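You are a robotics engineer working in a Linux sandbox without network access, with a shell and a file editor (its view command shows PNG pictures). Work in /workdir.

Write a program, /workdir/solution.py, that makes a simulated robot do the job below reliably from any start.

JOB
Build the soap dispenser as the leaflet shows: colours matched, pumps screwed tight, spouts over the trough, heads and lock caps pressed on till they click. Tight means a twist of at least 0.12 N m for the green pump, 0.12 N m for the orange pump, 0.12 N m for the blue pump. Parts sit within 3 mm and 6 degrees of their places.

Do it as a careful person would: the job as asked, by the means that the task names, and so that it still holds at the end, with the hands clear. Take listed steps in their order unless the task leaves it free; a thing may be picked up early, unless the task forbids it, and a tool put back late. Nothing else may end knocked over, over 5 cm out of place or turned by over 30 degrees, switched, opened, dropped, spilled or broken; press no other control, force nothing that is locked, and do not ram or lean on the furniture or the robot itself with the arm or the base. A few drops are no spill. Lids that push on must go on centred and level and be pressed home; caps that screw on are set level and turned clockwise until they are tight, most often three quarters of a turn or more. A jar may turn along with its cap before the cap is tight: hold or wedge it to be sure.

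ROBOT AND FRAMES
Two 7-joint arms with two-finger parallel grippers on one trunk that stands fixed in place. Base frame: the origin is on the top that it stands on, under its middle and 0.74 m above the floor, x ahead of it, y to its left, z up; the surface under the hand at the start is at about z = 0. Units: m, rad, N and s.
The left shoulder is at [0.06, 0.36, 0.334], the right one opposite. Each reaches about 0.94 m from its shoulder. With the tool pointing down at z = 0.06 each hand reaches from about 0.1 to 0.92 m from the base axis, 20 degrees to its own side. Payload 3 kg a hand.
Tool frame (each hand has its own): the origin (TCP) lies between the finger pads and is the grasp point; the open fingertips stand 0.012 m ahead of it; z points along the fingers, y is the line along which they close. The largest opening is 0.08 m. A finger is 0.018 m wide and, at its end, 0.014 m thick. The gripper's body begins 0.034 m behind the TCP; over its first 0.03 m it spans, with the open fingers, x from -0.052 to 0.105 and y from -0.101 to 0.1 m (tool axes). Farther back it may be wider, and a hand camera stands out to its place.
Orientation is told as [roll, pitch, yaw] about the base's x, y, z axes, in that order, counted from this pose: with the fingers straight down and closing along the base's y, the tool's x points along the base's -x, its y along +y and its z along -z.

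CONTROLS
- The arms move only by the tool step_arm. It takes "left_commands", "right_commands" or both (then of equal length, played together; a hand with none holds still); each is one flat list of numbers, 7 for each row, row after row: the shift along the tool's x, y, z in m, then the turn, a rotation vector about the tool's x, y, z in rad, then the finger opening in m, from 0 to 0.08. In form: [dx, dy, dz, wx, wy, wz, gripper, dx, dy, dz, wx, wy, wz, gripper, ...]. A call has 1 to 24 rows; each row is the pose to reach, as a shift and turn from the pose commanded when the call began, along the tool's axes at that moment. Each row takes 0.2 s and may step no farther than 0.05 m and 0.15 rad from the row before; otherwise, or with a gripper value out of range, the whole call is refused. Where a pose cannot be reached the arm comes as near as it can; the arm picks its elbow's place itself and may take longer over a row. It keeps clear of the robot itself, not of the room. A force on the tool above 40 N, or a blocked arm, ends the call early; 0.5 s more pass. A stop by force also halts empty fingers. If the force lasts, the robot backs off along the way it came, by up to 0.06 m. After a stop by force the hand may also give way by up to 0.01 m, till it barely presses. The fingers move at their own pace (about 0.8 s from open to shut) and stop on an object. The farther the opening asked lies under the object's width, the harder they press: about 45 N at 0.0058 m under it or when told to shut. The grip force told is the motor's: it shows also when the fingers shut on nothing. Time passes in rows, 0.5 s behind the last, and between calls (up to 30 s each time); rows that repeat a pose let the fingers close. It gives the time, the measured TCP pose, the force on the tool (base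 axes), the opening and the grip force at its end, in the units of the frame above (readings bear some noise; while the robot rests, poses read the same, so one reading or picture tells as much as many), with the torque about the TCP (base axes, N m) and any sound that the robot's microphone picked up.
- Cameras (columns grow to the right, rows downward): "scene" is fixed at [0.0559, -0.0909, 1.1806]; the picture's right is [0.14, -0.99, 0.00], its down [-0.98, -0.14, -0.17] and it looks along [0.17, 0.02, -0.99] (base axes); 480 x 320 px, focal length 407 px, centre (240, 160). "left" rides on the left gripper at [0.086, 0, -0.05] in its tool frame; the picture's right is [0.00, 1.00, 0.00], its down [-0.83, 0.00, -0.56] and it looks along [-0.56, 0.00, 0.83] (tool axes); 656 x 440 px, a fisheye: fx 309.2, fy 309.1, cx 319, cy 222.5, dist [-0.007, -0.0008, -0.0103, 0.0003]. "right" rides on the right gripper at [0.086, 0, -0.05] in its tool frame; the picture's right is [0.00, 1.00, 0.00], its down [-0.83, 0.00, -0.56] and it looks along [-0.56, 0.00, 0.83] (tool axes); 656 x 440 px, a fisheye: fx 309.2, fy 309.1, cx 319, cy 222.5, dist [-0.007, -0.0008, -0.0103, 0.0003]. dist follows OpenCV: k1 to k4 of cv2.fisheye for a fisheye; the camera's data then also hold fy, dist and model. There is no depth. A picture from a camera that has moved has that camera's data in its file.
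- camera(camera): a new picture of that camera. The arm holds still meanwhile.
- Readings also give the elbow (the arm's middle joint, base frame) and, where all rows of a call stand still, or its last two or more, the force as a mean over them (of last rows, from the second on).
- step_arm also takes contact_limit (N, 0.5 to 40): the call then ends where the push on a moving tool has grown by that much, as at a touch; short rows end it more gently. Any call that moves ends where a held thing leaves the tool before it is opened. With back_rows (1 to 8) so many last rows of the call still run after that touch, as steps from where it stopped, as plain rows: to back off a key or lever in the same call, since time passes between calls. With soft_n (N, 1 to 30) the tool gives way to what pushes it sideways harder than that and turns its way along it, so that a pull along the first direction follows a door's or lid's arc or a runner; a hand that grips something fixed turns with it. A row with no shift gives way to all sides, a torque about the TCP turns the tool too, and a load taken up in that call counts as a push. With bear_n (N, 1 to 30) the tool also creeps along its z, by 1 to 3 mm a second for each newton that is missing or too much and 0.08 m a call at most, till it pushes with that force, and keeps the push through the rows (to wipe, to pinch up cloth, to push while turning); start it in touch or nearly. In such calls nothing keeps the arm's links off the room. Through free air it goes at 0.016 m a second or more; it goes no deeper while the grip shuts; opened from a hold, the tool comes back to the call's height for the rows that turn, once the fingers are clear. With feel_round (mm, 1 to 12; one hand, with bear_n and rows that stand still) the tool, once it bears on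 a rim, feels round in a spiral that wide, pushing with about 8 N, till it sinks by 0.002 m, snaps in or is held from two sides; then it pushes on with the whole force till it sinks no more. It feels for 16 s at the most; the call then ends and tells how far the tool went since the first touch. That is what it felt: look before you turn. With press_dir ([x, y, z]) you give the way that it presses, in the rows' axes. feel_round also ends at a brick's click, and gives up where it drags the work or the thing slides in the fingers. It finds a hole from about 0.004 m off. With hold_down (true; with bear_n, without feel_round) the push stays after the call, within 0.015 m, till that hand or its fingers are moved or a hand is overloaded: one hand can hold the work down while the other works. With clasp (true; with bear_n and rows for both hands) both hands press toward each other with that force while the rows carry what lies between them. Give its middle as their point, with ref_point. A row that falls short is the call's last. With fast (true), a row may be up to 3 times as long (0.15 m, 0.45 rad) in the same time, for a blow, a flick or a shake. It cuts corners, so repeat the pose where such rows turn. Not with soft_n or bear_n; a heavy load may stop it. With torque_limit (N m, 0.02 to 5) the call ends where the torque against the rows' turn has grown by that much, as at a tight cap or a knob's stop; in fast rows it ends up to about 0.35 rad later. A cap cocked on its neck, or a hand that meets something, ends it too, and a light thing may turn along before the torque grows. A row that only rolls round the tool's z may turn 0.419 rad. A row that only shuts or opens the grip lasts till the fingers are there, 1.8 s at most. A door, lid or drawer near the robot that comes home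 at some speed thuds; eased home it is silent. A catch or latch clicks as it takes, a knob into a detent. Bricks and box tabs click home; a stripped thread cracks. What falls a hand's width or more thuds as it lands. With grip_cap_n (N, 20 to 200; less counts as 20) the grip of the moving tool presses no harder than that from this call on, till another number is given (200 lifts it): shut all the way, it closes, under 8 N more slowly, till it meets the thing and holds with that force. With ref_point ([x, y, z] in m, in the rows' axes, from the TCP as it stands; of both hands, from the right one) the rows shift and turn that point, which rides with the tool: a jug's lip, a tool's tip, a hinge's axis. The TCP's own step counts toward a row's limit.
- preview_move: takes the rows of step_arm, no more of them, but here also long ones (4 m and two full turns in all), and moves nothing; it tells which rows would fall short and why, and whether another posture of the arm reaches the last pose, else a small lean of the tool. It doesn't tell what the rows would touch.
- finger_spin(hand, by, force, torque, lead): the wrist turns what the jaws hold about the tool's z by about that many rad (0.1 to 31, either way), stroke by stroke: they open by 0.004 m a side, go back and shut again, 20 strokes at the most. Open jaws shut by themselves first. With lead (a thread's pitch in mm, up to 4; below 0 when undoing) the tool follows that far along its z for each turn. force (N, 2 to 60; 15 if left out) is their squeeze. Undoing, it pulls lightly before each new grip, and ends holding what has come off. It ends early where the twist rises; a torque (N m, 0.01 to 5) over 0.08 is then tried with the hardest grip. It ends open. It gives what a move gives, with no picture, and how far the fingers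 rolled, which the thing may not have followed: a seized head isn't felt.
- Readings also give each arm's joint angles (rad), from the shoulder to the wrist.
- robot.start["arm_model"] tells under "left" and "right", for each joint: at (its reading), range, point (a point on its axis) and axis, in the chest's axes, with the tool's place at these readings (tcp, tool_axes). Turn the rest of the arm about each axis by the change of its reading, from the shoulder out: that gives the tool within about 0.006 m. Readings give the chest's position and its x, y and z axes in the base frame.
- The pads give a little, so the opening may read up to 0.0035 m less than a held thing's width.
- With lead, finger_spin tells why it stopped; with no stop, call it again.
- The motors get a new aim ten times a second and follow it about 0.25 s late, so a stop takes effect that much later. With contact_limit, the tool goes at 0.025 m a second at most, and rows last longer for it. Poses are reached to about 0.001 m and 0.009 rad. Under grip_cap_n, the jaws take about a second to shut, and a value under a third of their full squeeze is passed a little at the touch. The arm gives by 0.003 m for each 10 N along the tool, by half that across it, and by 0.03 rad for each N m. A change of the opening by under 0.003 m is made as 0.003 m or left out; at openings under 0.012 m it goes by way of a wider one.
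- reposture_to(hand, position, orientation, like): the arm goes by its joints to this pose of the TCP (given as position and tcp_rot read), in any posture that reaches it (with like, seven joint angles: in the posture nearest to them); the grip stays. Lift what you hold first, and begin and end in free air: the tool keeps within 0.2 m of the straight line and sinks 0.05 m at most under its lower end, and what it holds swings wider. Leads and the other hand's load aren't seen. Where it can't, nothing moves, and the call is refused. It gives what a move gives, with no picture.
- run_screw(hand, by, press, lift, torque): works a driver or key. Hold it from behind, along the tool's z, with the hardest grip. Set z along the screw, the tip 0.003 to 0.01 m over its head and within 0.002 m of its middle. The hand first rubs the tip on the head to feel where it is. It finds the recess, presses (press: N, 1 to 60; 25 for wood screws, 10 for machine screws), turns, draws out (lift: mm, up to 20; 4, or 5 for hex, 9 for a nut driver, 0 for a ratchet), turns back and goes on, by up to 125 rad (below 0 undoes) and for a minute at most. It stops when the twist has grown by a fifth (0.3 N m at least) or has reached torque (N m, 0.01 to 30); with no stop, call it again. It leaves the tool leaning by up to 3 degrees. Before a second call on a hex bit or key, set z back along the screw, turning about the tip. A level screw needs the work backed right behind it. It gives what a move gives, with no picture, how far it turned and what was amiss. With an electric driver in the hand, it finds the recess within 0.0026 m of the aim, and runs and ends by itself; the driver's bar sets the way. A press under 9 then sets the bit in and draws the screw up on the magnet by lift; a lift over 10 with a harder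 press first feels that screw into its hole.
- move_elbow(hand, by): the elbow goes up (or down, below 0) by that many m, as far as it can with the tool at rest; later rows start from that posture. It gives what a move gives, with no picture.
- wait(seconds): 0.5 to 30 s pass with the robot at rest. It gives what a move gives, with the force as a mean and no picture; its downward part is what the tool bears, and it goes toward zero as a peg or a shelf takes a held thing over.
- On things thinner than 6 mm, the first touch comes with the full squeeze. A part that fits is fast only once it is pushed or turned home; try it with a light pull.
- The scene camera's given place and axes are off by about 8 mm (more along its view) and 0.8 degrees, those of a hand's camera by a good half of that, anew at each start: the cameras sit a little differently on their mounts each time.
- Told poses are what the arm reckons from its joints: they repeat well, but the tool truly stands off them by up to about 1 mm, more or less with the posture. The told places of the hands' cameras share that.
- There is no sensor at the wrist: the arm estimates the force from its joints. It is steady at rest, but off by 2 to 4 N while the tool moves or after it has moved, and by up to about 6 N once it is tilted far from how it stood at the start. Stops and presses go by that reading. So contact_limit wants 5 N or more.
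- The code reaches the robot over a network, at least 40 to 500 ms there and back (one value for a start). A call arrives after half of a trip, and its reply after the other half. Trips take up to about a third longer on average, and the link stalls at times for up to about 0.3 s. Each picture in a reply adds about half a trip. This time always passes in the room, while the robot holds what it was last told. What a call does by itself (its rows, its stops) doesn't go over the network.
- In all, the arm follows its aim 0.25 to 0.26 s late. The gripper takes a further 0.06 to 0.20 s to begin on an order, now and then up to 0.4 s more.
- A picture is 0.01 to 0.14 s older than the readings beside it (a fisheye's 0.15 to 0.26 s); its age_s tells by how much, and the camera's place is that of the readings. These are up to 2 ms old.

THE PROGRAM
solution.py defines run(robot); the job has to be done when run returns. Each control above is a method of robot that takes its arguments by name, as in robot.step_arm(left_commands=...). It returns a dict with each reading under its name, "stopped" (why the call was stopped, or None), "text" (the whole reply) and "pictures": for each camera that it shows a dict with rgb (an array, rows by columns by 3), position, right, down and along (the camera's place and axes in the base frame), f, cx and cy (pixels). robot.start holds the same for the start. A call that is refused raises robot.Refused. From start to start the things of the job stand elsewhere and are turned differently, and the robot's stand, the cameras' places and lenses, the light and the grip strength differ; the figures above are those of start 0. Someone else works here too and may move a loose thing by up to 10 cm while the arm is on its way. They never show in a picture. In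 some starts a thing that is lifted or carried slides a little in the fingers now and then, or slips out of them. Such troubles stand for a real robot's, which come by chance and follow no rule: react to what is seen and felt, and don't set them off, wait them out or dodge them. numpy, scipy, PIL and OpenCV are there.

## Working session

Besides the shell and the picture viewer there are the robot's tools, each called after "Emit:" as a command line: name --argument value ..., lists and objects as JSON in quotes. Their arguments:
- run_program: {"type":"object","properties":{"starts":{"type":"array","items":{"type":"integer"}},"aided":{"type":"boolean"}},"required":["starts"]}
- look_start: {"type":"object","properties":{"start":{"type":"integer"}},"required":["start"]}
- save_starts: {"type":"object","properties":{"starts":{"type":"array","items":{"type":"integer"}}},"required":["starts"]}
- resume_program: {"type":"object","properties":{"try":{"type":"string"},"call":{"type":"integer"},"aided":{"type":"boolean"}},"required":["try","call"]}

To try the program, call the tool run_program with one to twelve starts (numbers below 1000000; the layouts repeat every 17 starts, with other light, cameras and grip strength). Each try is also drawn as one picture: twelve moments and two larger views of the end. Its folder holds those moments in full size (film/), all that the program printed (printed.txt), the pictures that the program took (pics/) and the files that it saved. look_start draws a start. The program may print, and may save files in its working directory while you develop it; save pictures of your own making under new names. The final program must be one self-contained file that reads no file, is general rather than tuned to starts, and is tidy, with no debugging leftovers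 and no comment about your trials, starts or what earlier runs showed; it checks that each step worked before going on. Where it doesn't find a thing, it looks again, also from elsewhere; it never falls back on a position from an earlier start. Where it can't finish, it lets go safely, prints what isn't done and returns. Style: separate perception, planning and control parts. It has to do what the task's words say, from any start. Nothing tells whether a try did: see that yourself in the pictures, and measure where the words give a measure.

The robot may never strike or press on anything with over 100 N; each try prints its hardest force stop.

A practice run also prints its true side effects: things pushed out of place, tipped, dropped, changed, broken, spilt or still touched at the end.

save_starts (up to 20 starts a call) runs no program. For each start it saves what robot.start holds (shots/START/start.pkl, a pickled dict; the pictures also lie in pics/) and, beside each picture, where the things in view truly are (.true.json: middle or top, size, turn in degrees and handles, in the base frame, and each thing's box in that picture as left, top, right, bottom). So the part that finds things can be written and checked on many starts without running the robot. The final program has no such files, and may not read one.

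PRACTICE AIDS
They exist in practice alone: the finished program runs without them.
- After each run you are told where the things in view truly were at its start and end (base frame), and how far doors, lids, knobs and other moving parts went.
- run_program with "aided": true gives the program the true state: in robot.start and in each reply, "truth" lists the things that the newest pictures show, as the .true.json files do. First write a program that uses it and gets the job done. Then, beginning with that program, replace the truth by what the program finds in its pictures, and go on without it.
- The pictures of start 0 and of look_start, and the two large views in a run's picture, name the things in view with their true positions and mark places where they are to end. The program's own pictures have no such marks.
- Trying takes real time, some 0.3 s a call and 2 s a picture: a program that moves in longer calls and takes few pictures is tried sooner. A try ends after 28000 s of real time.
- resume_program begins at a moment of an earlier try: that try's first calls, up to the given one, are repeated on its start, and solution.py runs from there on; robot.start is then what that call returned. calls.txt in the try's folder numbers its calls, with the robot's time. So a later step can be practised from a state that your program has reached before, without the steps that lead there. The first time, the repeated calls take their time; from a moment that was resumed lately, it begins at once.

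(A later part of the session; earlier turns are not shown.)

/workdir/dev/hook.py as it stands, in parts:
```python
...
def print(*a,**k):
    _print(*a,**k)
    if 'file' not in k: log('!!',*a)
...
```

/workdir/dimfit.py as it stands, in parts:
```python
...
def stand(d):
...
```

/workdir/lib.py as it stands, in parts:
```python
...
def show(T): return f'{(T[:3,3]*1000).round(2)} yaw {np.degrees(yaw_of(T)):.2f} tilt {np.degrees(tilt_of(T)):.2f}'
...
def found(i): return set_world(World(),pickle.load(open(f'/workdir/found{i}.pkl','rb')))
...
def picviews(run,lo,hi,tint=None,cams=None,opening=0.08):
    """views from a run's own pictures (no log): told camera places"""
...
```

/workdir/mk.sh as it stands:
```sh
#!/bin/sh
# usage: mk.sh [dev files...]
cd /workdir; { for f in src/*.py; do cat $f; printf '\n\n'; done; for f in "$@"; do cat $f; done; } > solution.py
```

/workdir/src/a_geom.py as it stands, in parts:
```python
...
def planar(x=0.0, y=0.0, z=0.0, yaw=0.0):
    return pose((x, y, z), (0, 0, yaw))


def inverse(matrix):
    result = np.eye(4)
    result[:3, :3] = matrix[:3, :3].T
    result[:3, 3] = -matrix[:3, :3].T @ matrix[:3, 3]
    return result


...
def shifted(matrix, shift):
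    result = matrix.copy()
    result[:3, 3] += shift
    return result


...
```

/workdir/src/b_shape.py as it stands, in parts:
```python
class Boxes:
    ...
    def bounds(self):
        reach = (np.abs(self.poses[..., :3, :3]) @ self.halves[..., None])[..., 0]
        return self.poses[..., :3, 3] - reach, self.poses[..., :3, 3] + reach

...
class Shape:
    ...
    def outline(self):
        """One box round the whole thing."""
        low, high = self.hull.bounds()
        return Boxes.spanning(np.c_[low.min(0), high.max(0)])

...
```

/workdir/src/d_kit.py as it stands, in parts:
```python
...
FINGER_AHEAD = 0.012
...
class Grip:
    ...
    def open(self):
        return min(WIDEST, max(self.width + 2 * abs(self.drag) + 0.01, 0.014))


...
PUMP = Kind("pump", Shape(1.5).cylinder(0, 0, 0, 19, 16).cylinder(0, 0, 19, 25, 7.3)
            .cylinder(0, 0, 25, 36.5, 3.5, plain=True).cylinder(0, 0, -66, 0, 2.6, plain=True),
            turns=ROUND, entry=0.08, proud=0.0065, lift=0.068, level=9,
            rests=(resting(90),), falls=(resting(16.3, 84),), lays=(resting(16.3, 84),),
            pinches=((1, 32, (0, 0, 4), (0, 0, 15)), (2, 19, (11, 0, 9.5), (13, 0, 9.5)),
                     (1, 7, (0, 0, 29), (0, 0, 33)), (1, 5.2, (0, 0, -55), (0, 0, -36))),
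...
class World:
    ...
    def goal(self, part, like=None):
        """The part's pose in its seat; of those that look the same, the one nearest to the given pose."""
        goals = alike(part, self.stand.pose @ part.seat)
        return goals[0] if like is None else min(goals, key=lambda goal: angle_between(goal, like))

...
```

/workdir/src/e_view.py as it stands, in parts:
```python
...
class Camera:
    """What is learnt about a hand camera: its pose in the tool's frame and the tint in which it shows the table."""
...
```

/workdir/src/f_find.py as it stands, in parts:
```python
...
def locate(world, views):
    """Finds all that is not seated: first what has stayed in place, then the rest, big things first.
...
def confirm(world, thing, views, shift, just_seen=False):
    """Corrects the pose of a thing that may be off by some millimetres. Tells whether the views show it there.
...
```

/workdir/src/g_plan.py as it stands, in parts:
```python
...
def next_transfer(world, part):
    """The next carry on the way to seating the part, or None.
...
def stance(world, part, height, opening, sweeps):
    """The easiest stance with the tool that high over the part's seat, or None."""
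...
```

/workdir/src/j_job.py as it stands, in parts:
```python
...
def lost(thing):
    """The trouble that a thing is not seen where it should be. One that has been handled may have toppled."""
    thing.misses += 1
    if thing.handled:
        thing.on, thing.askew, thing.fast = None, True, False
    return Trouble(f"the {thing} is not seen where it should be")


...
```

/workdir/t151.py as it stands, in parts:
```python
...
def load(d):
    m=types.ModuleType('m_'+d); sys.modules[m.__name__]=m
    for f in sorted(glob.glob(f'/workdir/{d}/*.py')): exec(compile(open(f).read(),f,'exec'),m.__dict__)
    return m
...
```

Emit:
run_program --starts '[12]' --aided true

```text
start 12: the program ran to its end; ended at 51 s after 29 calls; force stops 0; side effects: none; picture: runs/052_start12/film.png
truly, at the start (base frame, m): dispenser stand middle [0.28, -0.239, 0.054], turned -85.0 degrees; green square bottle middle [0.254, -0.053, 0.051], turned 15.0 degrees; green name plate middle [0.083, -0.098, 0.022], turned -99.0 degrees; orange square bottle middle [0.395, 0.16, 0.051], turned -103.0 degrees; orange name plate middle [0.093, -0.029, 0.022], turned -99.0 degrees; blue square bottle middle [0.302, 0.187, 0.051], turned -36.0 degrees; blue name plate middle [0.104, 0.04, 0.022], turned -99.0 degrees; lock bar middle [0.424, -0.221, 0.015], turned -95.0 degrees; drip trough middle [0.486, 0.036, 0.009], turned -101.0 degrees; green pump middle [0.369, -0.576, 0.076], turned -94.0 degrees; green pump head middle [0.128, -0.19, 0.01], turned 173.0 degrees; orange pump middle [0.378, -0.436, 0.076], turned -94.0 degrees; orange pump head middle [0.476, -0.511, 0.01], turned 141.0 degrees; blue pump middle [0.374, -0.506, 0.076], turned -94.0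 degrees; blue pump head middle [0.361, -0.707, 0.01], turned -172.0 degrees; lock cap middle [0.461, -0.381, 0.01], turned -127.0 degrees
truly, at the end (base frame, m): dispenser stand middle [0.28, -0.239, 0.054], turned -85.0 degrees; green square bottle middle [0.254, -0.053, 0.051], turned 15.0 degrees; green name plate middle [0.083, -0.098, 0.022], turned -99.0 degrees; orange square bottle middle [0.395, 0.16, 0.051], turned -103.0 degrees; orange name plate middle [0.093, -0.029, 0.022], turned -99.0 degrees; blue square bottle middle [0.302, 0.187, 0.051], turned -36.0 degrees; blue name plate middle [0.104, 0.04, 0.022], turned -99.0 degrees; lock bar middle [0.424, -0.221, 0.015], turned -95.0 degrees; drip trough middle [0.486, 0.036, 0.009], turned -101.0 degrees; green pump middle [0.369, -0.576, 0.076], turned -94.0 degrees; green pump head middle [0.128, -0.19, 0.01], turned 173.0 degrees; orange pump middle [0.378, -0.436, 0.076], turned -94.0 degrees; orange pump head middle [0.476, -0.511, 0.01], turned 141.0 degrees; blue pump middle [0.374, -0.506, 0.076], turned -94.0 degrees; blue pump head middle [0.361, -0.707, 0.01], turned -172.0 degrees; lock cap middle [0.461, -0.381, 0.01], turned -127.0 degrees
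case 40 45 0 0.054 course None z axis [-0.54 -0.45 -0.71]
case 40 45 1 0.054 course None z axis [-0.54 -0.45 -0.71]
case 40 25 0 0.054 course None z axis [-0.32 -0.27 -0.91]
case 40 60 0 0.054 course None z axis [-0.66 -0.56 -0.5 ]
case 40 45 0 0.0 course None z axis [-0.54 -0.45 -0.71]
case 0 45 0 0.03 course 0.68 z axis [-0.71  0.   -0.71]
  end at r 135.3 asked 130 palm 25.7 1 fingers 33.4 0 slack 0.18 out of reach
case 75 45 0 0.054 course None z axis [-0.18 -0.68 -0.71]
```

```bash
cd /workdir && sed -i "s/'left'/'right'/g; s/for direction,tilt,flip,opening in (.*/for direction,tilt,flip,opening in ((-40,45,0,0.054),(-40,45,1,0.054),(-40,25,0,0.054),(-40,35,1,0.054),(-40,60,0,0.054),(-40,60,1,0.054),(-40,45,1,0.0),(0,45,1,0.03),(-75,45,1,0.054)):/" dev/probe.py && sed -i "s/z=0.022$/z=0.022+0.02*(tilt>55)/" dev/probe.py && ./mk.sh dev/probe.py
```

```text
(no output)
```

Emit:
run_program --starts '[1]' --aided true

```text
start 1: the program ran to its end; ended at 178 s after 98 calls; force stops 2, the hardest at 40 N; side effects: none; picture: runs/053_start1/film.png
truly, at the start (base frame, m): dispenser stand middle [0.262, 0.3, 0.054], turned -90.0 degrees; green square bottle middle [0.29, 0.499, 0.051], turned -82.0 degrees; green name plate middle [0.159, 0.501, 0.022], turned -88.0 degrees; orange square bottle middle [0.067, 0.619, 0.051], turned 82.0 degrees; orange name plate middle [0.158, 0.571, 0.022], turned -88.0 degrees; blue square bottle middle [0.334, 0.579, 0.051], turned -34.0 degrees; blue name plate middle [0.156, 0.641, 0.022], turned -88.0 degrees; lock bar middle [0.404, 0.255, 0.015], turned -94.0 degrees; drip trough middle [0.227, 0.612, 0.009], turned 94.0 degrees; green pump middle [0.309, -0.079, 0.076], turned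 -97.0 degrees; green pump head middle [0.026, 0.176, 0.01], turned 179.0 degrees; orange pump middle [0.327, 0.06, 0.076], turned -97.0 degrees; orange pump head middle [0.151, 0.123, 0.01], turned -7.0 degrees; blue pump middle [0.318, -0.009, 0.076], turned -97.0 degrees; blue pump head middle [0.456, -0.018, 0.01], turned -132.0 degrees; lock cap middle [0.398, 0.455, 0.01], turned -175.0 degrees
truly, at the end (base frame, m): dispenser stand middle [0.262, 0.3, 0.054], turned -90.0 degrees; green square bottle middle [0.29, 0.499, 0.051], turned -82.0 degrees; green name plate middle [0.159, 0.501, 0.022], turned -88.0 degrees; orange square bottle middle [0.067, 0.619, 0.051], turned 82.0 degrees; orange name plate middle [0.158, 0.571, 0.022], turned -88.0 degrees; blue square bottle middle [0.334, 0.579, 0.051], turned -34.0 degrees; blue name plate middle [0.156, 0.641, 0.022], turned -88.0 degrees; lock bar middle [0.404, 0.255, 0.015], turned -94.0 degrees; drip trough middle [0.227, 0.612, 0.009], turned 94.0 degrees; green pump middle [0.309, -0.079, 0.076], turned -97.0 degrees; green pump head middle [0.026, 0.176, 0.01], turned 179.0 degrees; orange pump middle [0.327, 0.06, 0.076], turned -97.0 degrees; orange pump head middle [0.151, 0.123, 0.01], turned -7.0 degrees; blue pump middle [0.318, -0.009, 0.076], turned -97.0 degrees; blue pump head middle [0.456, -0.018, 0.01], turned -132.0 degrees; lock cap middle [0.398, 0.455, 0.01], turned -175.0 degrees
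case -40 45 0 0.054 course 0.54 z axis [-0.54  0.45 -0.71]
  end at r 129.9 asked 125 palm 21.1 1 fingers 30.2 0 slack 0.19 out of reach
case -40 45 1 0.054 course 0.72 z axis [-0.54  0.45 -0.71]
  end at r 130.0 asked 125 palm 38.4 1 fingers 30.2 0 slack 0.21 stopped in row 1 (right hand): the force on the tool changed by as much as was asked; the commanded pose now lies on the row's line, as far along as the tool got
case -40 25 0 0.054 course None z axis [-0.32  0.27 -0.91]
case -40 35 1 0.054 course None z axis [-0.44  0.37 -0.82]
case -40 60 0 0.054 course 0.18 z axis [-0.66  0.56 -0.5 ]
  end at r 110.4 asked 105 palm 29.8 2 fingers 12.8 0 slack 0.18 out of reach
case -40 60 1 0.054 course 0.29 z axis [-0.66  0.56 -0.5 ]
  end at r 138.2 asked 135 palm 67.4 1 fingers 39.4 0 slack 0.25 
case -40 45 1 0.0 course 0.72 z axis [-0.54  0.45 -0.71]
  end at r 130.0 asked 125 palm 38.3 1 fingers 27.3 0 slack 0.21 stopped in row 1 (right hand): the force on the tool changed by as much as was asked; the commanded pose now lies on the row's line, as far along as the tool got
case 0 45 1 0.03 course 0.7 z axis [-0.71  0.   -0.71]
  end at r 193.9 asked 140 palm 103.3 1 fingers 91.7 0 slack 0.32 stopped in row 2 (right hand): the force on the tool changed by as much as was asked; the commanded pose now lies on the row's line, as far along as the tool got
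case -75 45 1 0.054 course 0.93 z axis [-0.18  0.68 -0.71]
  end at r 129.9 asked 125 palm 38.4 1 fingers 30.2 0 slack 0.21 out of reach
```

```bash
cd /workdir && ./mk.sh && cat > t153.py <<'EOF'
from lib import *
run='runs/050_start137'
cams={s:Camera(*c) for s,c in pickle.load(open(f'{run}/cams.pkl','rb')).items()}
w=found(1)
for p in w.parts[:9]: p.pose,p.on,p.fast,p.handled=w.goal(p),w.stand,True,True
w.parts[9].pose=planar(0.398,0.455)
V=picviews(run,780,1150,cams=cams,opening=0.08)
confirm(w,w.stand,[V[810],V[815]],3),confirm(w,w.stand,[V[810],V[815]],1)
cap=w.parts[8]; lost(cap)
for lo,hi in ((851,915),(917,963),(965,1030)):
    vs=[v for n,v in V.items() if lo<=n<=hi]
    t0=time.time(); d=locate(w,vs)
    print(len(vs),[str(t) for t in d],show(cap.pose),show(inverse(w.goal(cap,cap.pose))@cap.pose),cap.askew,cap.seated,show(w.parts[9].pose),round(time.time()-t0))
    if not cap.seated:
        way=next_transfer(w,cap); print('  way',way and (way.hand,way.seats,way.cost))
    else: lost(cap)
EOF
python t153.py
```

```text
18 [] [287.57 412.32  99.64] yaw -89.80 tilt 0.00 [0. 0. 0.] yaw -0.00 tilt 0.00 False True [398.56 454.52   0.  ] yaw 0.00 tilt 0.00 9
14 [] [287.98 411.96  99.64] yaw -89.96 tilt 0.00 [0. 0. 0.] yaw -0.00 tilt 0.00 False True [398.38 454.18   0.  ] yaw 0.00 tilt 0.00 7
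20 [] [288.14 412.51  99.64] yaw -90.04 tilt 0.00 [0. 0. 0.] yaw -0.00 tilt 0.00 False True [397.46 455.62   0.  ] yaw 0.00 tilt 0.00 21
```

```bash
cd /workdir && cat > t154.py <<'EOF'
from lib import *
rng=np.random.default_rng(1)
def plans(w):
    o=''
    for k in range(8,16):
        for p in w.parts[:k+1]: p.pose,p.on=w.goal(p),w.stand
        p=w.parts[k]
        if p.kind is PUMP: s=stance(w,p,0.019,0.042,[0.9,0.6,0.35]); o+='-' if not s else s.hand[0] if s.sweep>0.5 else s.hand[0].upper()
        else: s=stance(w,p,p.kind.shape.outline.bounds()[1][0,2]+FINGER_AHEAD,0,[0]); o+=s.hand[0] if s else '-'
        o+=' '*(k in(9,12))
    return o
for i in map(int,sys.argv[1:]):
    t0=time.time(); w=found(i); print(i,show(w.stand.pose)[:16],plans(w),round(time.time()-t0),flush=True)
EOF
python t154.py 0 1 2 3 4 5 6 7 8 > o1.txt & python t154.py 9 10 11 12 13 14 15 16 > o2.txt; wait; cat o1.txt o2.txt; grep -h -E '\*\* v[0-9]+ dispenser stand' runs/0[345]*/log.txt | cut -c1-140 | awk '{print}' | head -40
```

```text
0 [ 286.56 -114.69 ll lll lll 5
1 [260.95 299.9    -r rrr rrr 4
2 [318.08 -76.66   rl lll lll 5
3 [ 280.61 -279.6  ll lll lll 4
4 [ 332.91 -119.43 ll lll lll 5
5 [203.68 -87.92   rl lll lll 6
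6 [324.52 301.88   lr rrr rrr 5
7 [286.3  -59.48   rl rll lll 6
8 [ 284.3  -264.64 ll lll lll 4
9 [326.64 225.22   rr rrr rrr 5
10 [ 318.27 -130.23 ll lll lll 5
11 [335.27 -43.41   rl rll rll 5
12 [ 279.69 -239.91 ll lll lll 4
13 [294.25 166.82   rr rrr rrr 5
14 [308.75 141.14   rr rrr rrr 6
15 [ 305.46 -178.71 ll lll lll 5
16 [329.57 249.17   rr rrr rrr 5
   ** v11 dispenser stand [ 0.333 -0.12   0.054] -> [ 0.356 -0.065  0.054] yaw 87.0->85.0 tilt 0
   ** v116 dispenser stand [ 0.204 -0.088  0.054] -> [ 0.271 -0.104  0.054] yaw -61.0->-57.0 tilt 0
   ** v6 dispenser stand [ 0.287 -0.115  0.054] -> [ 0.259 -0.198  0.054] yaw -98.0->-95.0 tilt 0
   ** v14 dispenser stand [0.294 0.168 0.054] -> [0.291 0.087 0.054] yaw -88.0->-88.0 tilt 0
   ** v337 dispenser stand [0.33  0.25  0.054] -> [0.335 0.267 0.054] yaw -95.0->-94.0 tilt 0
```

```bash
cd /workdir && cat > t155.py <<'EOF'
from lib import *
exec(open('t154.py').read().split('for i in map')[0].split('\n',1)[1])
for i in map(int,sys.argv[1:]):
    t0=time.time(); out=[]
    for dx,dy in ((-0.05,0),(-0.04,0.06),(0,0.08),(0,-0.08),(-0.04,-0.06),(0.06,0)):
        w=found(i)
        for p in w.parts: p.pose=None
        for f in (w.rack,w.holder,w.board,w.cradle): f.pose=None
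        w.stand.pose=shifted(w.stand.pose,(dx,dy,0)); out.append(plans(w))
    print(i,show(found(i).stand.pose)[:16],' | '.join(out),round(time.time()-t0),flush=True)
EOF
python t155.py 1 3 6 > o1.txt & python t155.py 8 9 16 > o2.txt; wait; cat o1.txt o2.txt
```

```text
1 [260.95 299.9    -r -rr -rr | -r --r --r | -r -rr -rr | rr rrr rrr | -r rrr rrr | -r rrr rrr 24
3 [ 280.61 -279.6  l- ll- lll | ll lll lll | ll lll lll | l- ll- ll- | l- ll- ll- | lr lll lll 24
6 [324.52 301.88   -r rrr rrr | lr -rr -rr | lr lrr lrr | rr rrr rrr | rr rrr rrr | lr lrr lrr 23
8 [ 284.3  -264.64 l- lll lll | ll lll lll | ll lll lll | l- ll- ll- | l- ll- ll- | ll lll lll 24
9 [326.64 225.22   rr rrr rrr | -r rrr rrr | lr rrr rrr | rr rrr rrr | rr rrr rrr | lr rrr rrr 27
16 [329.57 249.17   rr rrr rrr | -r rrr rrr | lr lrr lrr | rr rrr rrr | rr rrr rrr | lr rrr rrr 25
```

```bash
cd /workdir; wc -l src/*; grep -n "def stance" -A75 src/g_plan.py
```

```text
    99 src/a_geom.py
   201 src/b_shape.py
   105 src/c_arm.py
   352 src/d_kit.py
   357 src/e_view.py
   521 src/f_find.py
   648 src/g_plan.py
   198 src/h_control.py
    96 src/i_scout.py
   420 src/j_job.py
  2997 total
595:def stance(world, part, height, opening, sweeps):
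596-    """The easiest stance with the tool that high over the part's seat, or None."""
597-    best, boxes = (np.inf, None), hand_boxes(opening)
598-    for hand, space in spaces_among(world, world.besides(part)).items():
599-        for sweep, yaw in itertools.product(sweeps, np.radians(np.arange(0, 360, 30))):
600-            tool = world.goal(part) @ planar(z=height, yaw=yaw) @ TOOL_DOWN
601-            tools = [tool @ planar(yaw=sweep), tool @ planar(yaw=-sweep), tool @ planar(z=-0.06)]
602-            course = space.lets_work(densely(tools), opening) and space.course(tools, boxes)
603-            if course:
604-                room = space.gap(fingers(opening), densely(tools), 0.008).min()
605-                cost = course[0] + 2 * (sweeps[0] - sweep) - 100 * room
606-                if cost < best[0]:
607-                    best = cost, Stance(hand, [tool, tools[-1]], course[1][-1], sweep)
608-    return best[1]
609-
610-
611-def sight(point, ray, yaw, pitch, mount):
612-    """The tool's pose at which the point lies at the end of the ray, which is told in the camera's frame."""
613-    tool = planar(yaw=yaw) @ pose(turn=(0, pitch, 0)) @ TOOL_DOWN
614-    return shifted(tool, point - apply(tool @ mount, ray))
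615-
616-
617-def screened(point, eye, things):
618-    """Whether one of the things stands between the eye and the point."""
619-    ray, depth = unit(point - eye)[None], np.linalg.norm(point - eye)
620-    return any(thing.kind.shape.cast(apply(inverse(thing.pose), eye), ray @ thing.pose[:3, :3])[0][0] < depth
621-               for thing in things)
622-
623-
624-def vantages(world, hands, point, distances, count, taken=(), past=()):
625-    """Hands and postures that show the point past the given things, from as many sides as possible, in a handy order.
626-
627-    A hand with a load looks past that too.
628-    """
629-    options = []
630-    for hand in hands:
631-        space, boxes, mount = Space(world, hand.name, world.things, CLUTTER + 0.015), hand.boxes, hand.camera.mount
632-        ray = unit(np.array([0.7 if hand.load else 0, 0, 1]))
633-        yaws = np.radians(np.arange(-135, 181, 45) + RANDOM.uniform(-15, 15))
634-        for yaw, pitch in itertools.product(yaws, (0, DOWNWARD)):
635-            for away in distances:
636-                tool = sight(point, away * ray, yaw, pitch, mount)
637-                course = space.gap(boxes, [tool])[0] >= TRAVEL_GAP and space.course([tool], boxes)
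638-                if course:
639-                    cost = course[0] + 3 * away + 5 * screened(point, (tool @ mount)[:3, 3], past)
640-                    options.append((cost, hand.name, course[1][-1], tool @ mount))
641-                    break
642-    chosen = []
643-    while options and len(chosen) < count:
644-        eyes = [*taken, *(option[3] for option in chosen)]
645-        novelty = [min([angle_between(eye, other) + 4 * distance(eye, other) for other in eyes], default=0) - cost
646-                   for cost, _, _, eye in options]
647-        chosen.append(options.pop(np.argmax(novelty)))
648-    return [(hand, posture) for _, hand, posture, _ in sorted(chosen, key=lambda option: (option[1], option[2][6]))]
```

```bash
cd /workdir; cat src/j_job.py | head -420
```

```text
# ======================================================================================
# The job: building the dispenser
# ======================================================================================

ATTEMPTS = 12
GOES_ON = {PUMP: BOTTLE, HEAD: PUMP}
LEAD = 0.0032 / (2 * math.pi)       # of a pump's thread, for each radian
THREAD = 11.0                       # a pump is not expected to be tight before it has turned that far
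LEAN = math.radians(2.2)            # a plate that seems to lean more may sink against the side of its slot
SNAG = 0.012                        # a part that goes deep into its seat can snag no lower than that
AWRY = math.radians(3)              # a seated part that leans or is swivelled more is turned back
CLOSE = (0.2, 0.26, 0.33)           # distances for a close look
TIGHT = 0.4                         # well over the twist that is asked, since its reading is coarse


def corrected(tools, first):
    """The poses, moved together so that they begin at first."""
    return [first @ inverse(tools[0]) @ tool for tool in tools]


def screwed(tool, turn):
    return tool @ planar(z=LEAD * turn, yaw=turn)


def lost(thing):
    """The trouble that a thing is not seen where it should be. One that has been handled may have toppled."""
    thing.misses += 1
    if thing.handled:
        thing.on, thing.askew, thing.fast = None, True, False
    return Trouble(f"the {thing} is not seen where it should be")


class Builder:
    """Carries out the steps of the leaflet and checks each of them."""

    def __init__(self, robot):
        self.robot, self.world = robot, World()
        self.crew = Crew(robot, self.world)
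        self.scout = Scout(self.world, self.crew)

    def build(self):
        self.scout.calibrate(self.scout.learn_room())
        self.scout.survey(recalibrate=True)
        if all(self.persist(self.install, part) for part in self.world.parts):
            self.review()
            for head in self.world.of_kind(HEAD):
                self.persist(self.true_up, head)

    def persist(self, step, part):
        """Does a step with a part, and after a trouble again. Tells whether it got done."""
        for attempt in range(ATTEMPTS):
            try:
                if attempt:
                    self.recover(afresh=attempt % 2 == 0)
                step(part)
                return True
            except Trouble as trouble:
                print(f"{part}: {trouble}")
        return False

    def install(self, part):
        for _ in range(10):
            if not part.seated:
                self.carry(part)
            elif not part.fast:
                (self.screw if part.kind is PUMP else self.tap_home if part.kind.proud else self.inspect)(part)
            if part.done:
                return
        raise Trouble("it does not get to its seat")

    def recover(self, afresh):
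        """Gets the hands clear and finds out what has changed. To begin afresh, a load is set down first."""
        for hand in self.crew:
            hand.retreat()
        hand = self.crew.loaded
        if hand:
            part, grip = hand.load.part, hand.load.grip
            if self.scout.seek_stand(hand) and not afresh:
                return
            self.set_down()
            part.failed.add((hand.name, grip))
        self.scout.survey()

    def set_down(self):
        for _ in range(3):
            hand = self.crew.loaded
            if hand:
                self.put(placing(self.world, hand.name, hand.load, False))

    def carry(self, part):
        """One carry that brings the part nearer to its seat."""
        world, hand = self.world, self.crew.loaded
        if world.stand.pose is None or part.pose is None:
            raise Trouble("it is nowhere to be seen")
        if hand:
            self.put(placing(world, hand.name, hand.load, hand.load.part is part))
            return
        way = next_transfer(world, part)
        if not way:
            part.failed.clear()
            raise Trouble("no hand can get at it")
        if way.seats and world.shaken:
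            self.review()
            return
        try:
            if not self.take(way):
                return
        except Blocked:
            way.part.failed.add((way.hand, way.grip))
            if self.crew.hands[way.hand].stopped != OUT_OF_REACH:
                raise
        else:
            self.put(way)

    def take(self, way):
        """Picks the part up and tells whether it did. One that is not where it was thought to be needs a new plan."""
        world, part, believed = self.world, way.part, way.part.pose
        hand = self.crew.hands[way.hand]
        views = self.scout.views_of(part.pose[:3, 3], CLOSE, 2, [hand]) if part.askew and part.handled else []
        views.append(self.crew.bring(way.hand, way.take.posture).look())
        if part.on:
            sighted(world, part.on, views)
        if not sighted(world, part, views):
            raise lost(part)
        if far_apart(part.pose, believed):
            return False
        hand.open_to(way.grip.open)
        hand.way_out = [part.pose @ inverse(believed) @ tool for tool in way.take.tools]
        if not hand.creep(*hand.way_out[-1:1:-1]):
            raise Blocked("something is in the way")
        if not examine(world, part, views + [hand.look()]):
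            raise lost(part)
        if far_apart(part.pose, believed):
            return False
        tools = hand.way_out = [part.pose @ inverse(believed) @ tool for tool in way.take.tools]
        to_table = fingers(way.grip.open).at(tools[0]).bounds()[0][:, 2].min() < 1.5 * MM
        free = hand.creep(tools[1]) and hand.creep(raised(tools[0], -2 * MM * to_table), gently=to_table)
        if not free and distance(hand.pose, tools[0]) > 2.5 * MM:
            raise Blocked("something is in the way")
        if not hand.close_on(part, way.grip):
            hand.open_to(way.grip.open)
            raise Blocked("the fingers missed it")
        if not hand.retreat():
            hand.let_go()
            hand.way_out, part.askew = tools, True
            raise Blocked(f"the {part} does not come free")
        return True

    def aim(self, hand, way, closely):
        """Looks at the part in the fingers and at its seat. Gives the part's place and the tool's pose for it."""
        world, part, place, view = self.world, way.part, way.leave.place, hand.look()
        hand.load.held = fit_in_hand(world, part, hand.load.held, view).pose
        if way.seats:
            if not (confirm(world, world.stand, [view], 1, just_seen=True) if closely else
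                    sighted(world, world.stand, [self.look_past_load(hand) if part.kind in (TROUGH, BAR) else view])):
                raise lost(world.stand)
            place = world.goal(part, place)
            if closely and part.kind in GOES_ON:
                below = world.part(GOES_ON[part.kind], part.colour)
                confirm(world, below, [view], 0.7)
                place[:2, 3] = below.pose[:2, 3]
        return place, place @ inverse(hand.load.held)

    def look_past_load(self, hand):
        """A long part in the hand hides the stand, unless the hand steps aside."""
        space, here = Space(self.world, hand.name, self.world.things), hand.aim
        for side in (0.06, -0.06, 0):
            aside = shifted(here, side * self.world.stand.pose[:3, 1])
            if space.gap(hand.boxes, [aside])[0] > 0.01 and space.course([here, aside], hand.boxes, hand.posture[None]):
                break
        hand.move(aside)
        return hand.look()

    def put(self, way):
        """Brings the part in the hand to its place and lets go of it, unless that needs a new plan."""
        world, part, kind, leave = self.world, way.part, way.part.kind, way.leave
        if not leave:
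            raise Trouble(f"there is no room to set the {part} down")
        hand = self.crew.bring(way.hand, leave.posture)
        place, tool = self.aim(hand, way, closely=False)
        if far_apart(raised(tool, leave.short), leave.tools[0]):
            return
        hand.way_out = corrected(leave.tools, raised(tool, leave.short))
        above = min(kind.entry, 0.021) + 0.004 if way.seats else leave.short + 0.008
        if not hand.creep(*hand.way_out[-1:0:-1], raised(tool, above)):
            above = hand.pose[2, 3] - tool[2, 3] + 0.004
            if above > kind.entry + 0.016 or not hand.move(raised(tool, above)):
                raise Trouble("something is in the way")
        place, tool = self.aim(hand, way, closely=True)
        low, high = kind.shape.outline.bounds()
        hand.steer(raised(tool, above), apply(hand.load.held, [(low[0, 0], 0, 0), (high[0, 0], 0, 0)]))
        bottom = raised(hand.aim, (leave.short or -0.005) - above)
        hand.creep(bottom, gently=True)
        if way.seats and kind is BAR:
            self.pass_necks(hand, bottom)
        if way.seats:
            self.seat(hand, leave.short)
        hand.way_out = corrected(leave.tools, hand.aim)
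        hand.let_go()
        part.pose, part.on = (place, world.stand) if way.seats else (settled(part, place, ROLL), None)
        part.failed.clear()
        part.relays += not way.seats
        part.misses = world.stand.misses = 0
        self.check(hand, part)

    @staticmethod
    def pass_necks(hand, bottom):
        """A bar that slides on a bottle's neck rocks the bottle. So it is lifted, and lowered anew a little aside."""
        bar = hand.load.part
        for radius, angle in itertools.product((1.5 * MM, 2.7 * MM), np.radians([0, 180, 60, 240, 120, 300])):
            if bar.pose[2, 3] < bar.seat[2, 3] + BAR.entry - 3.5 * MM:
                break
            aside = shifted(bottom, (radius * math.cos(angle), radius * math.sin(angle), 0))
            lifted = raised(hand.aim, 0.004)
            hand.move(lifted, raised(aside, lifted[2, 3] - aside[2, 3]))
            hand.creep(aside, gently=True)

    def seat(self, hand, short):
        """Feels the part into its seat if it has touched down on a rim, and presses it home if it clicks in."""
        part = hand.load.part

        def height():
            return part.pose[2, 3] - part.seat[2, 3] - part.kind.proud - short

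        rim = min(part.kind.entry - part.kind.proud - short, SNAG)
        for _ in range(3):
            before = height()
            if before < min(0.003, rim / 3) or hand.clicked:
                break
            hand.bear(10, feel_round=4)
            if height() > before - 1.5 * MM:
                break
        if part.kind in (CAP, HEAD):
            for force in (15, 22, 30, 30):
                if not hand.clicked and height() < rim + 4 * MM:
                    hand.bear(force)
            part.fast = hand.clicked
        if not part.fast and height() > 0.6 * rim:
            raise Trouble("it does not go into its seat")
        if short and height() < -MM:
            hand.move(raised(hand.aim, -height()))

    def check(self, hand, part):
        """Leaves a part that was just let go, and makes sure that it has stayed where it was put."""
        hand.move(*hand.way_out[1:3])
        views = [hand.look()]
        hand.retreat()
        if not part.seated:
            if not sighted(self.world, part, views):
                raise lost(part)
        elif not part.kind.proud:
            self.inspect(part, views, [hand])
        elif not part.fast:
            self.find_seated(part, views)

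    def inspect(self, part, views=(), hands=None):
        """Looks from several sides whether a part sits well. One that is caught on a rim or leans is to be set anew."""
        world = self.world
        views = [*views, *self.scout.views_of(part.pose[:3, 3], CLOSE, 3 - len(views), hands, unlike=views)]
        if not views or not sighted(world, world.stand, views):
            raise lost(world.stand)
        place = fit_in_seat(world, part, views)
        if place is None:
            raise lost(part)
        part.fast = sits(world, part, place) and (part.kind is not PLATE or tilt_of(place) < LEAN)
        if not part.fast:
            print(f"{part}: it does not sit well")
            part.pose, part.on, part.askew = place, None, True

    def find_seated(self, part, views):
        """The pose of a part that is on its seat and is yet to be pressed or screwed home."""
        place = fit_in_seat(self.world, part, views)
        if place is None or not sits(self.world, part, place):
            raise lost(part)
        return place

    def work_on(self, part, height, opening, sweeps):
        """Brings a hand over a seated part. Gives the hand, the tool's pose for its work, and its sweep."""
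        world, believed = self.world, self.world.stand.pose
        plan = stance(world, part, height, opening, sweeps)
        if not plan:
            raise Trouble("no hand can get at it")
        hand = self.crew.bring(plan.hand, plan.posture)
        views = [hand.look()]
        if not sighted(world, world.stand, views) or far_apart(world.stand.pose, believed):
            raise lost(world.stand)
        tool = world.stand.pose @ inverse(believed) @ plan.tools[0]
        tool[:2, 3] = self.find_seated(part, views)[:2, 3]
        hand.open_to(opening)
        hand.way_out = corrected(plan.tools, tool)
        return hand, tool, plan.sweep

    def tap_home(self, part):
        """Presses a cap or a head home with the shut fingertips, harder than a push with a set force can."""
        top = part.kind.shape.outline.bounds()[1][0, 2]
        hand, tool, _ = self.work_on(part, top + FINGER_AHEAD, 0, [0])
        hand.clicked = False
        hand.creep(raised(tool, -0.003))
        for depth in (0.007, 0.01, 0.013):
            if not hand.clicked:
                hand.move(raised(hand.pose, -depth), step=0.002)
        part.fast = hand.clicked or hand.pose[2, 3] < tool[2, 3] + part.kind.proud / 2
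        hand.retreat()
        if not part.fast:
            raise Trouble("it does not click home")

    def screw(self, pump):
        """Turns the pump clockwise, stroke by stroke, till the twist is high and stays so."""
        opening = 0.042
        hand, tool, sweep = self.work_on(pump, 0.019, opening, [0.9, 0.6, 0.35])
        start, slack, tight = screwed(tool, -sweep), [], False
        hand.move(raised(start, 0.04))
        try:
            for count in range(math.ceil(THREAD / sweep) + 2):
                if not (hand.move(start) if count else hand.creep(start)):
                    raise Trouble("something is in the way")
                hand.open_to(0)
                if not hand.spans(pump.kind.grips[0].width):
                    raise Trouble("the fingers missed it")
                tight = self.stroke(hand, 2 * sweep, slack, TIGHT if pump.turned + 2 * sweep > THREAD else 2 * TIGHT)
                pump.turned += angle_between(start, hand.pose)
                hand.open_to(opening)
                if tight:
                    break
        finally:
            hand.open_to(opening)
            hand.way_out = [raised(hand.aim, 0.06)]
        hand.retreat()
        if not tight:
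            raise Trouble("it turns without getting tight")
        place = fit_in_seat(self.world, pump, [hand.look()]) if pump.turned < THREAD else None
        if place is not None and place[2, 3] > pump.seat[2, 3] + pump.kind.proud / 2:
            raise Trouble("it binds before it is down")
        pump.fast = True

    @staticmethod
    def stroke(hand, turn, slack, limit):
        """Turns what the hand grips; where it resists, in small steps.

        Tells whether the twist passes the limit and stays up. Its readings without a load are gathered in slack.
        """
        def twist_after(step):
            hand.play([screwed(hand.aim, step)] * 2)
            return hand.torque[2] - np.mean(slack)

        start, twists = hand.aim, []
        slack.append(hand.torque[2])
        if hand.move(screwed(start, turn), torque_limit=0.2):
            slack.append(hand.torque[2])
        while len(twists) < 7 and angle_between(start, hand.aim) < turn - 0.05:
            twists.append(twist_after(0.07))
            if max(sum(twists[-count:]) / math.sqrt(count) for count in (1, 2, 3)) > limit:
                if twists[-1] > 1.5 * TIGHT or twist_after(0.03) + twist_after(0.03) > 1.3 * TIGHT:
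                    return True
        return False

    def review(self):
        """What falls on the stand may leave a plate leaning in its slot."""
        plates = [plate for plate in self.world.of_kind(PLATE) if plate.seated and self.world.shaken]
        self.world.shaken = False
        for plate in plates:
            self.persist(self.true_up, plate)

    def true_up(self, part):
        """Looks whether a plate stands upright, or a spout points over the trough, and turns the part till it does."""
        world = self.world
        for _ in range(4):
            self.install(part)
            top = apply(part.pose, (0, 0, part.kind.shape.outline.bounds()[1][0, 2]))
            views = self.scout.views_of(top, CLOSE, 2, past=world.besides(part))
            if not views or not sighted(world, world.stand, views):
                raise lost(world.stand)
            turn = turn_in_seat(world, part, views)
            if turn is None:
                part.misses += 1
                raise lost(part) if part.kind is PLATE and part.misses > 2 else Trouble("it is hard to make out")
            goal = world.goal(part, part.pose)
            part.awry = np.linalg.norm(turn) > AWRY
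            part.pose = goal @ pose(turn=turn * part.awry)
            if not part.awry or not self.turn_back(part):
                return

    def turn_back(self, part):
        """Takes hold of a seated part and turns it into line. Tells whether a hand can get at it."""
        world, believed = self.world, part.pose
        way = turning_back(world, part)
        if not way:
            return False
        hand = self.crew.bring(way.hand, way.take.posture)
        if not sighted(world, world.stand, [hand.look()]) or far_apart(part.pose, believed):
            raise lost(world.stand)
        hand.open_to(way.grip.open)
        hand.way_out = [part.pose @ inverse(believed) @ tool for tool in way.take.tools]
        if hand.creep(*hand.way_out[::-1]):
            goal = world.goal(part, part.pose)
            hand.open_to(0)
            hand.move(goal @ inverse(part.pose) @ hand.aim)
            hand.open_to(way.grip.open)
            hand.way_out[1], part.pose = raised(hand.aim, distance(*hand.way_out[:2])), goal
        hand.retreat()
        return True

    def finish(self):
        """Leaves nothing in the hands, takes them out of the way and tells what is not done."""
        for step in (self.set_down, self.crew.park):
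            try:
                step()
            except (Trouble, self.robot.Refused) as trouble:
                print(trouble)
        missing = [str(part) for part in self.world.parts if not part.done or part.awry]
        print("not done: " + ", ".join(missing) if missing else "the dispenser is built")


def run(robot):
    builder = Builder(robot)
    try:
        builder.build()
    except (Trouble, robot.Refused) as trouble:
        print(trouble)
    builder.finish()
```

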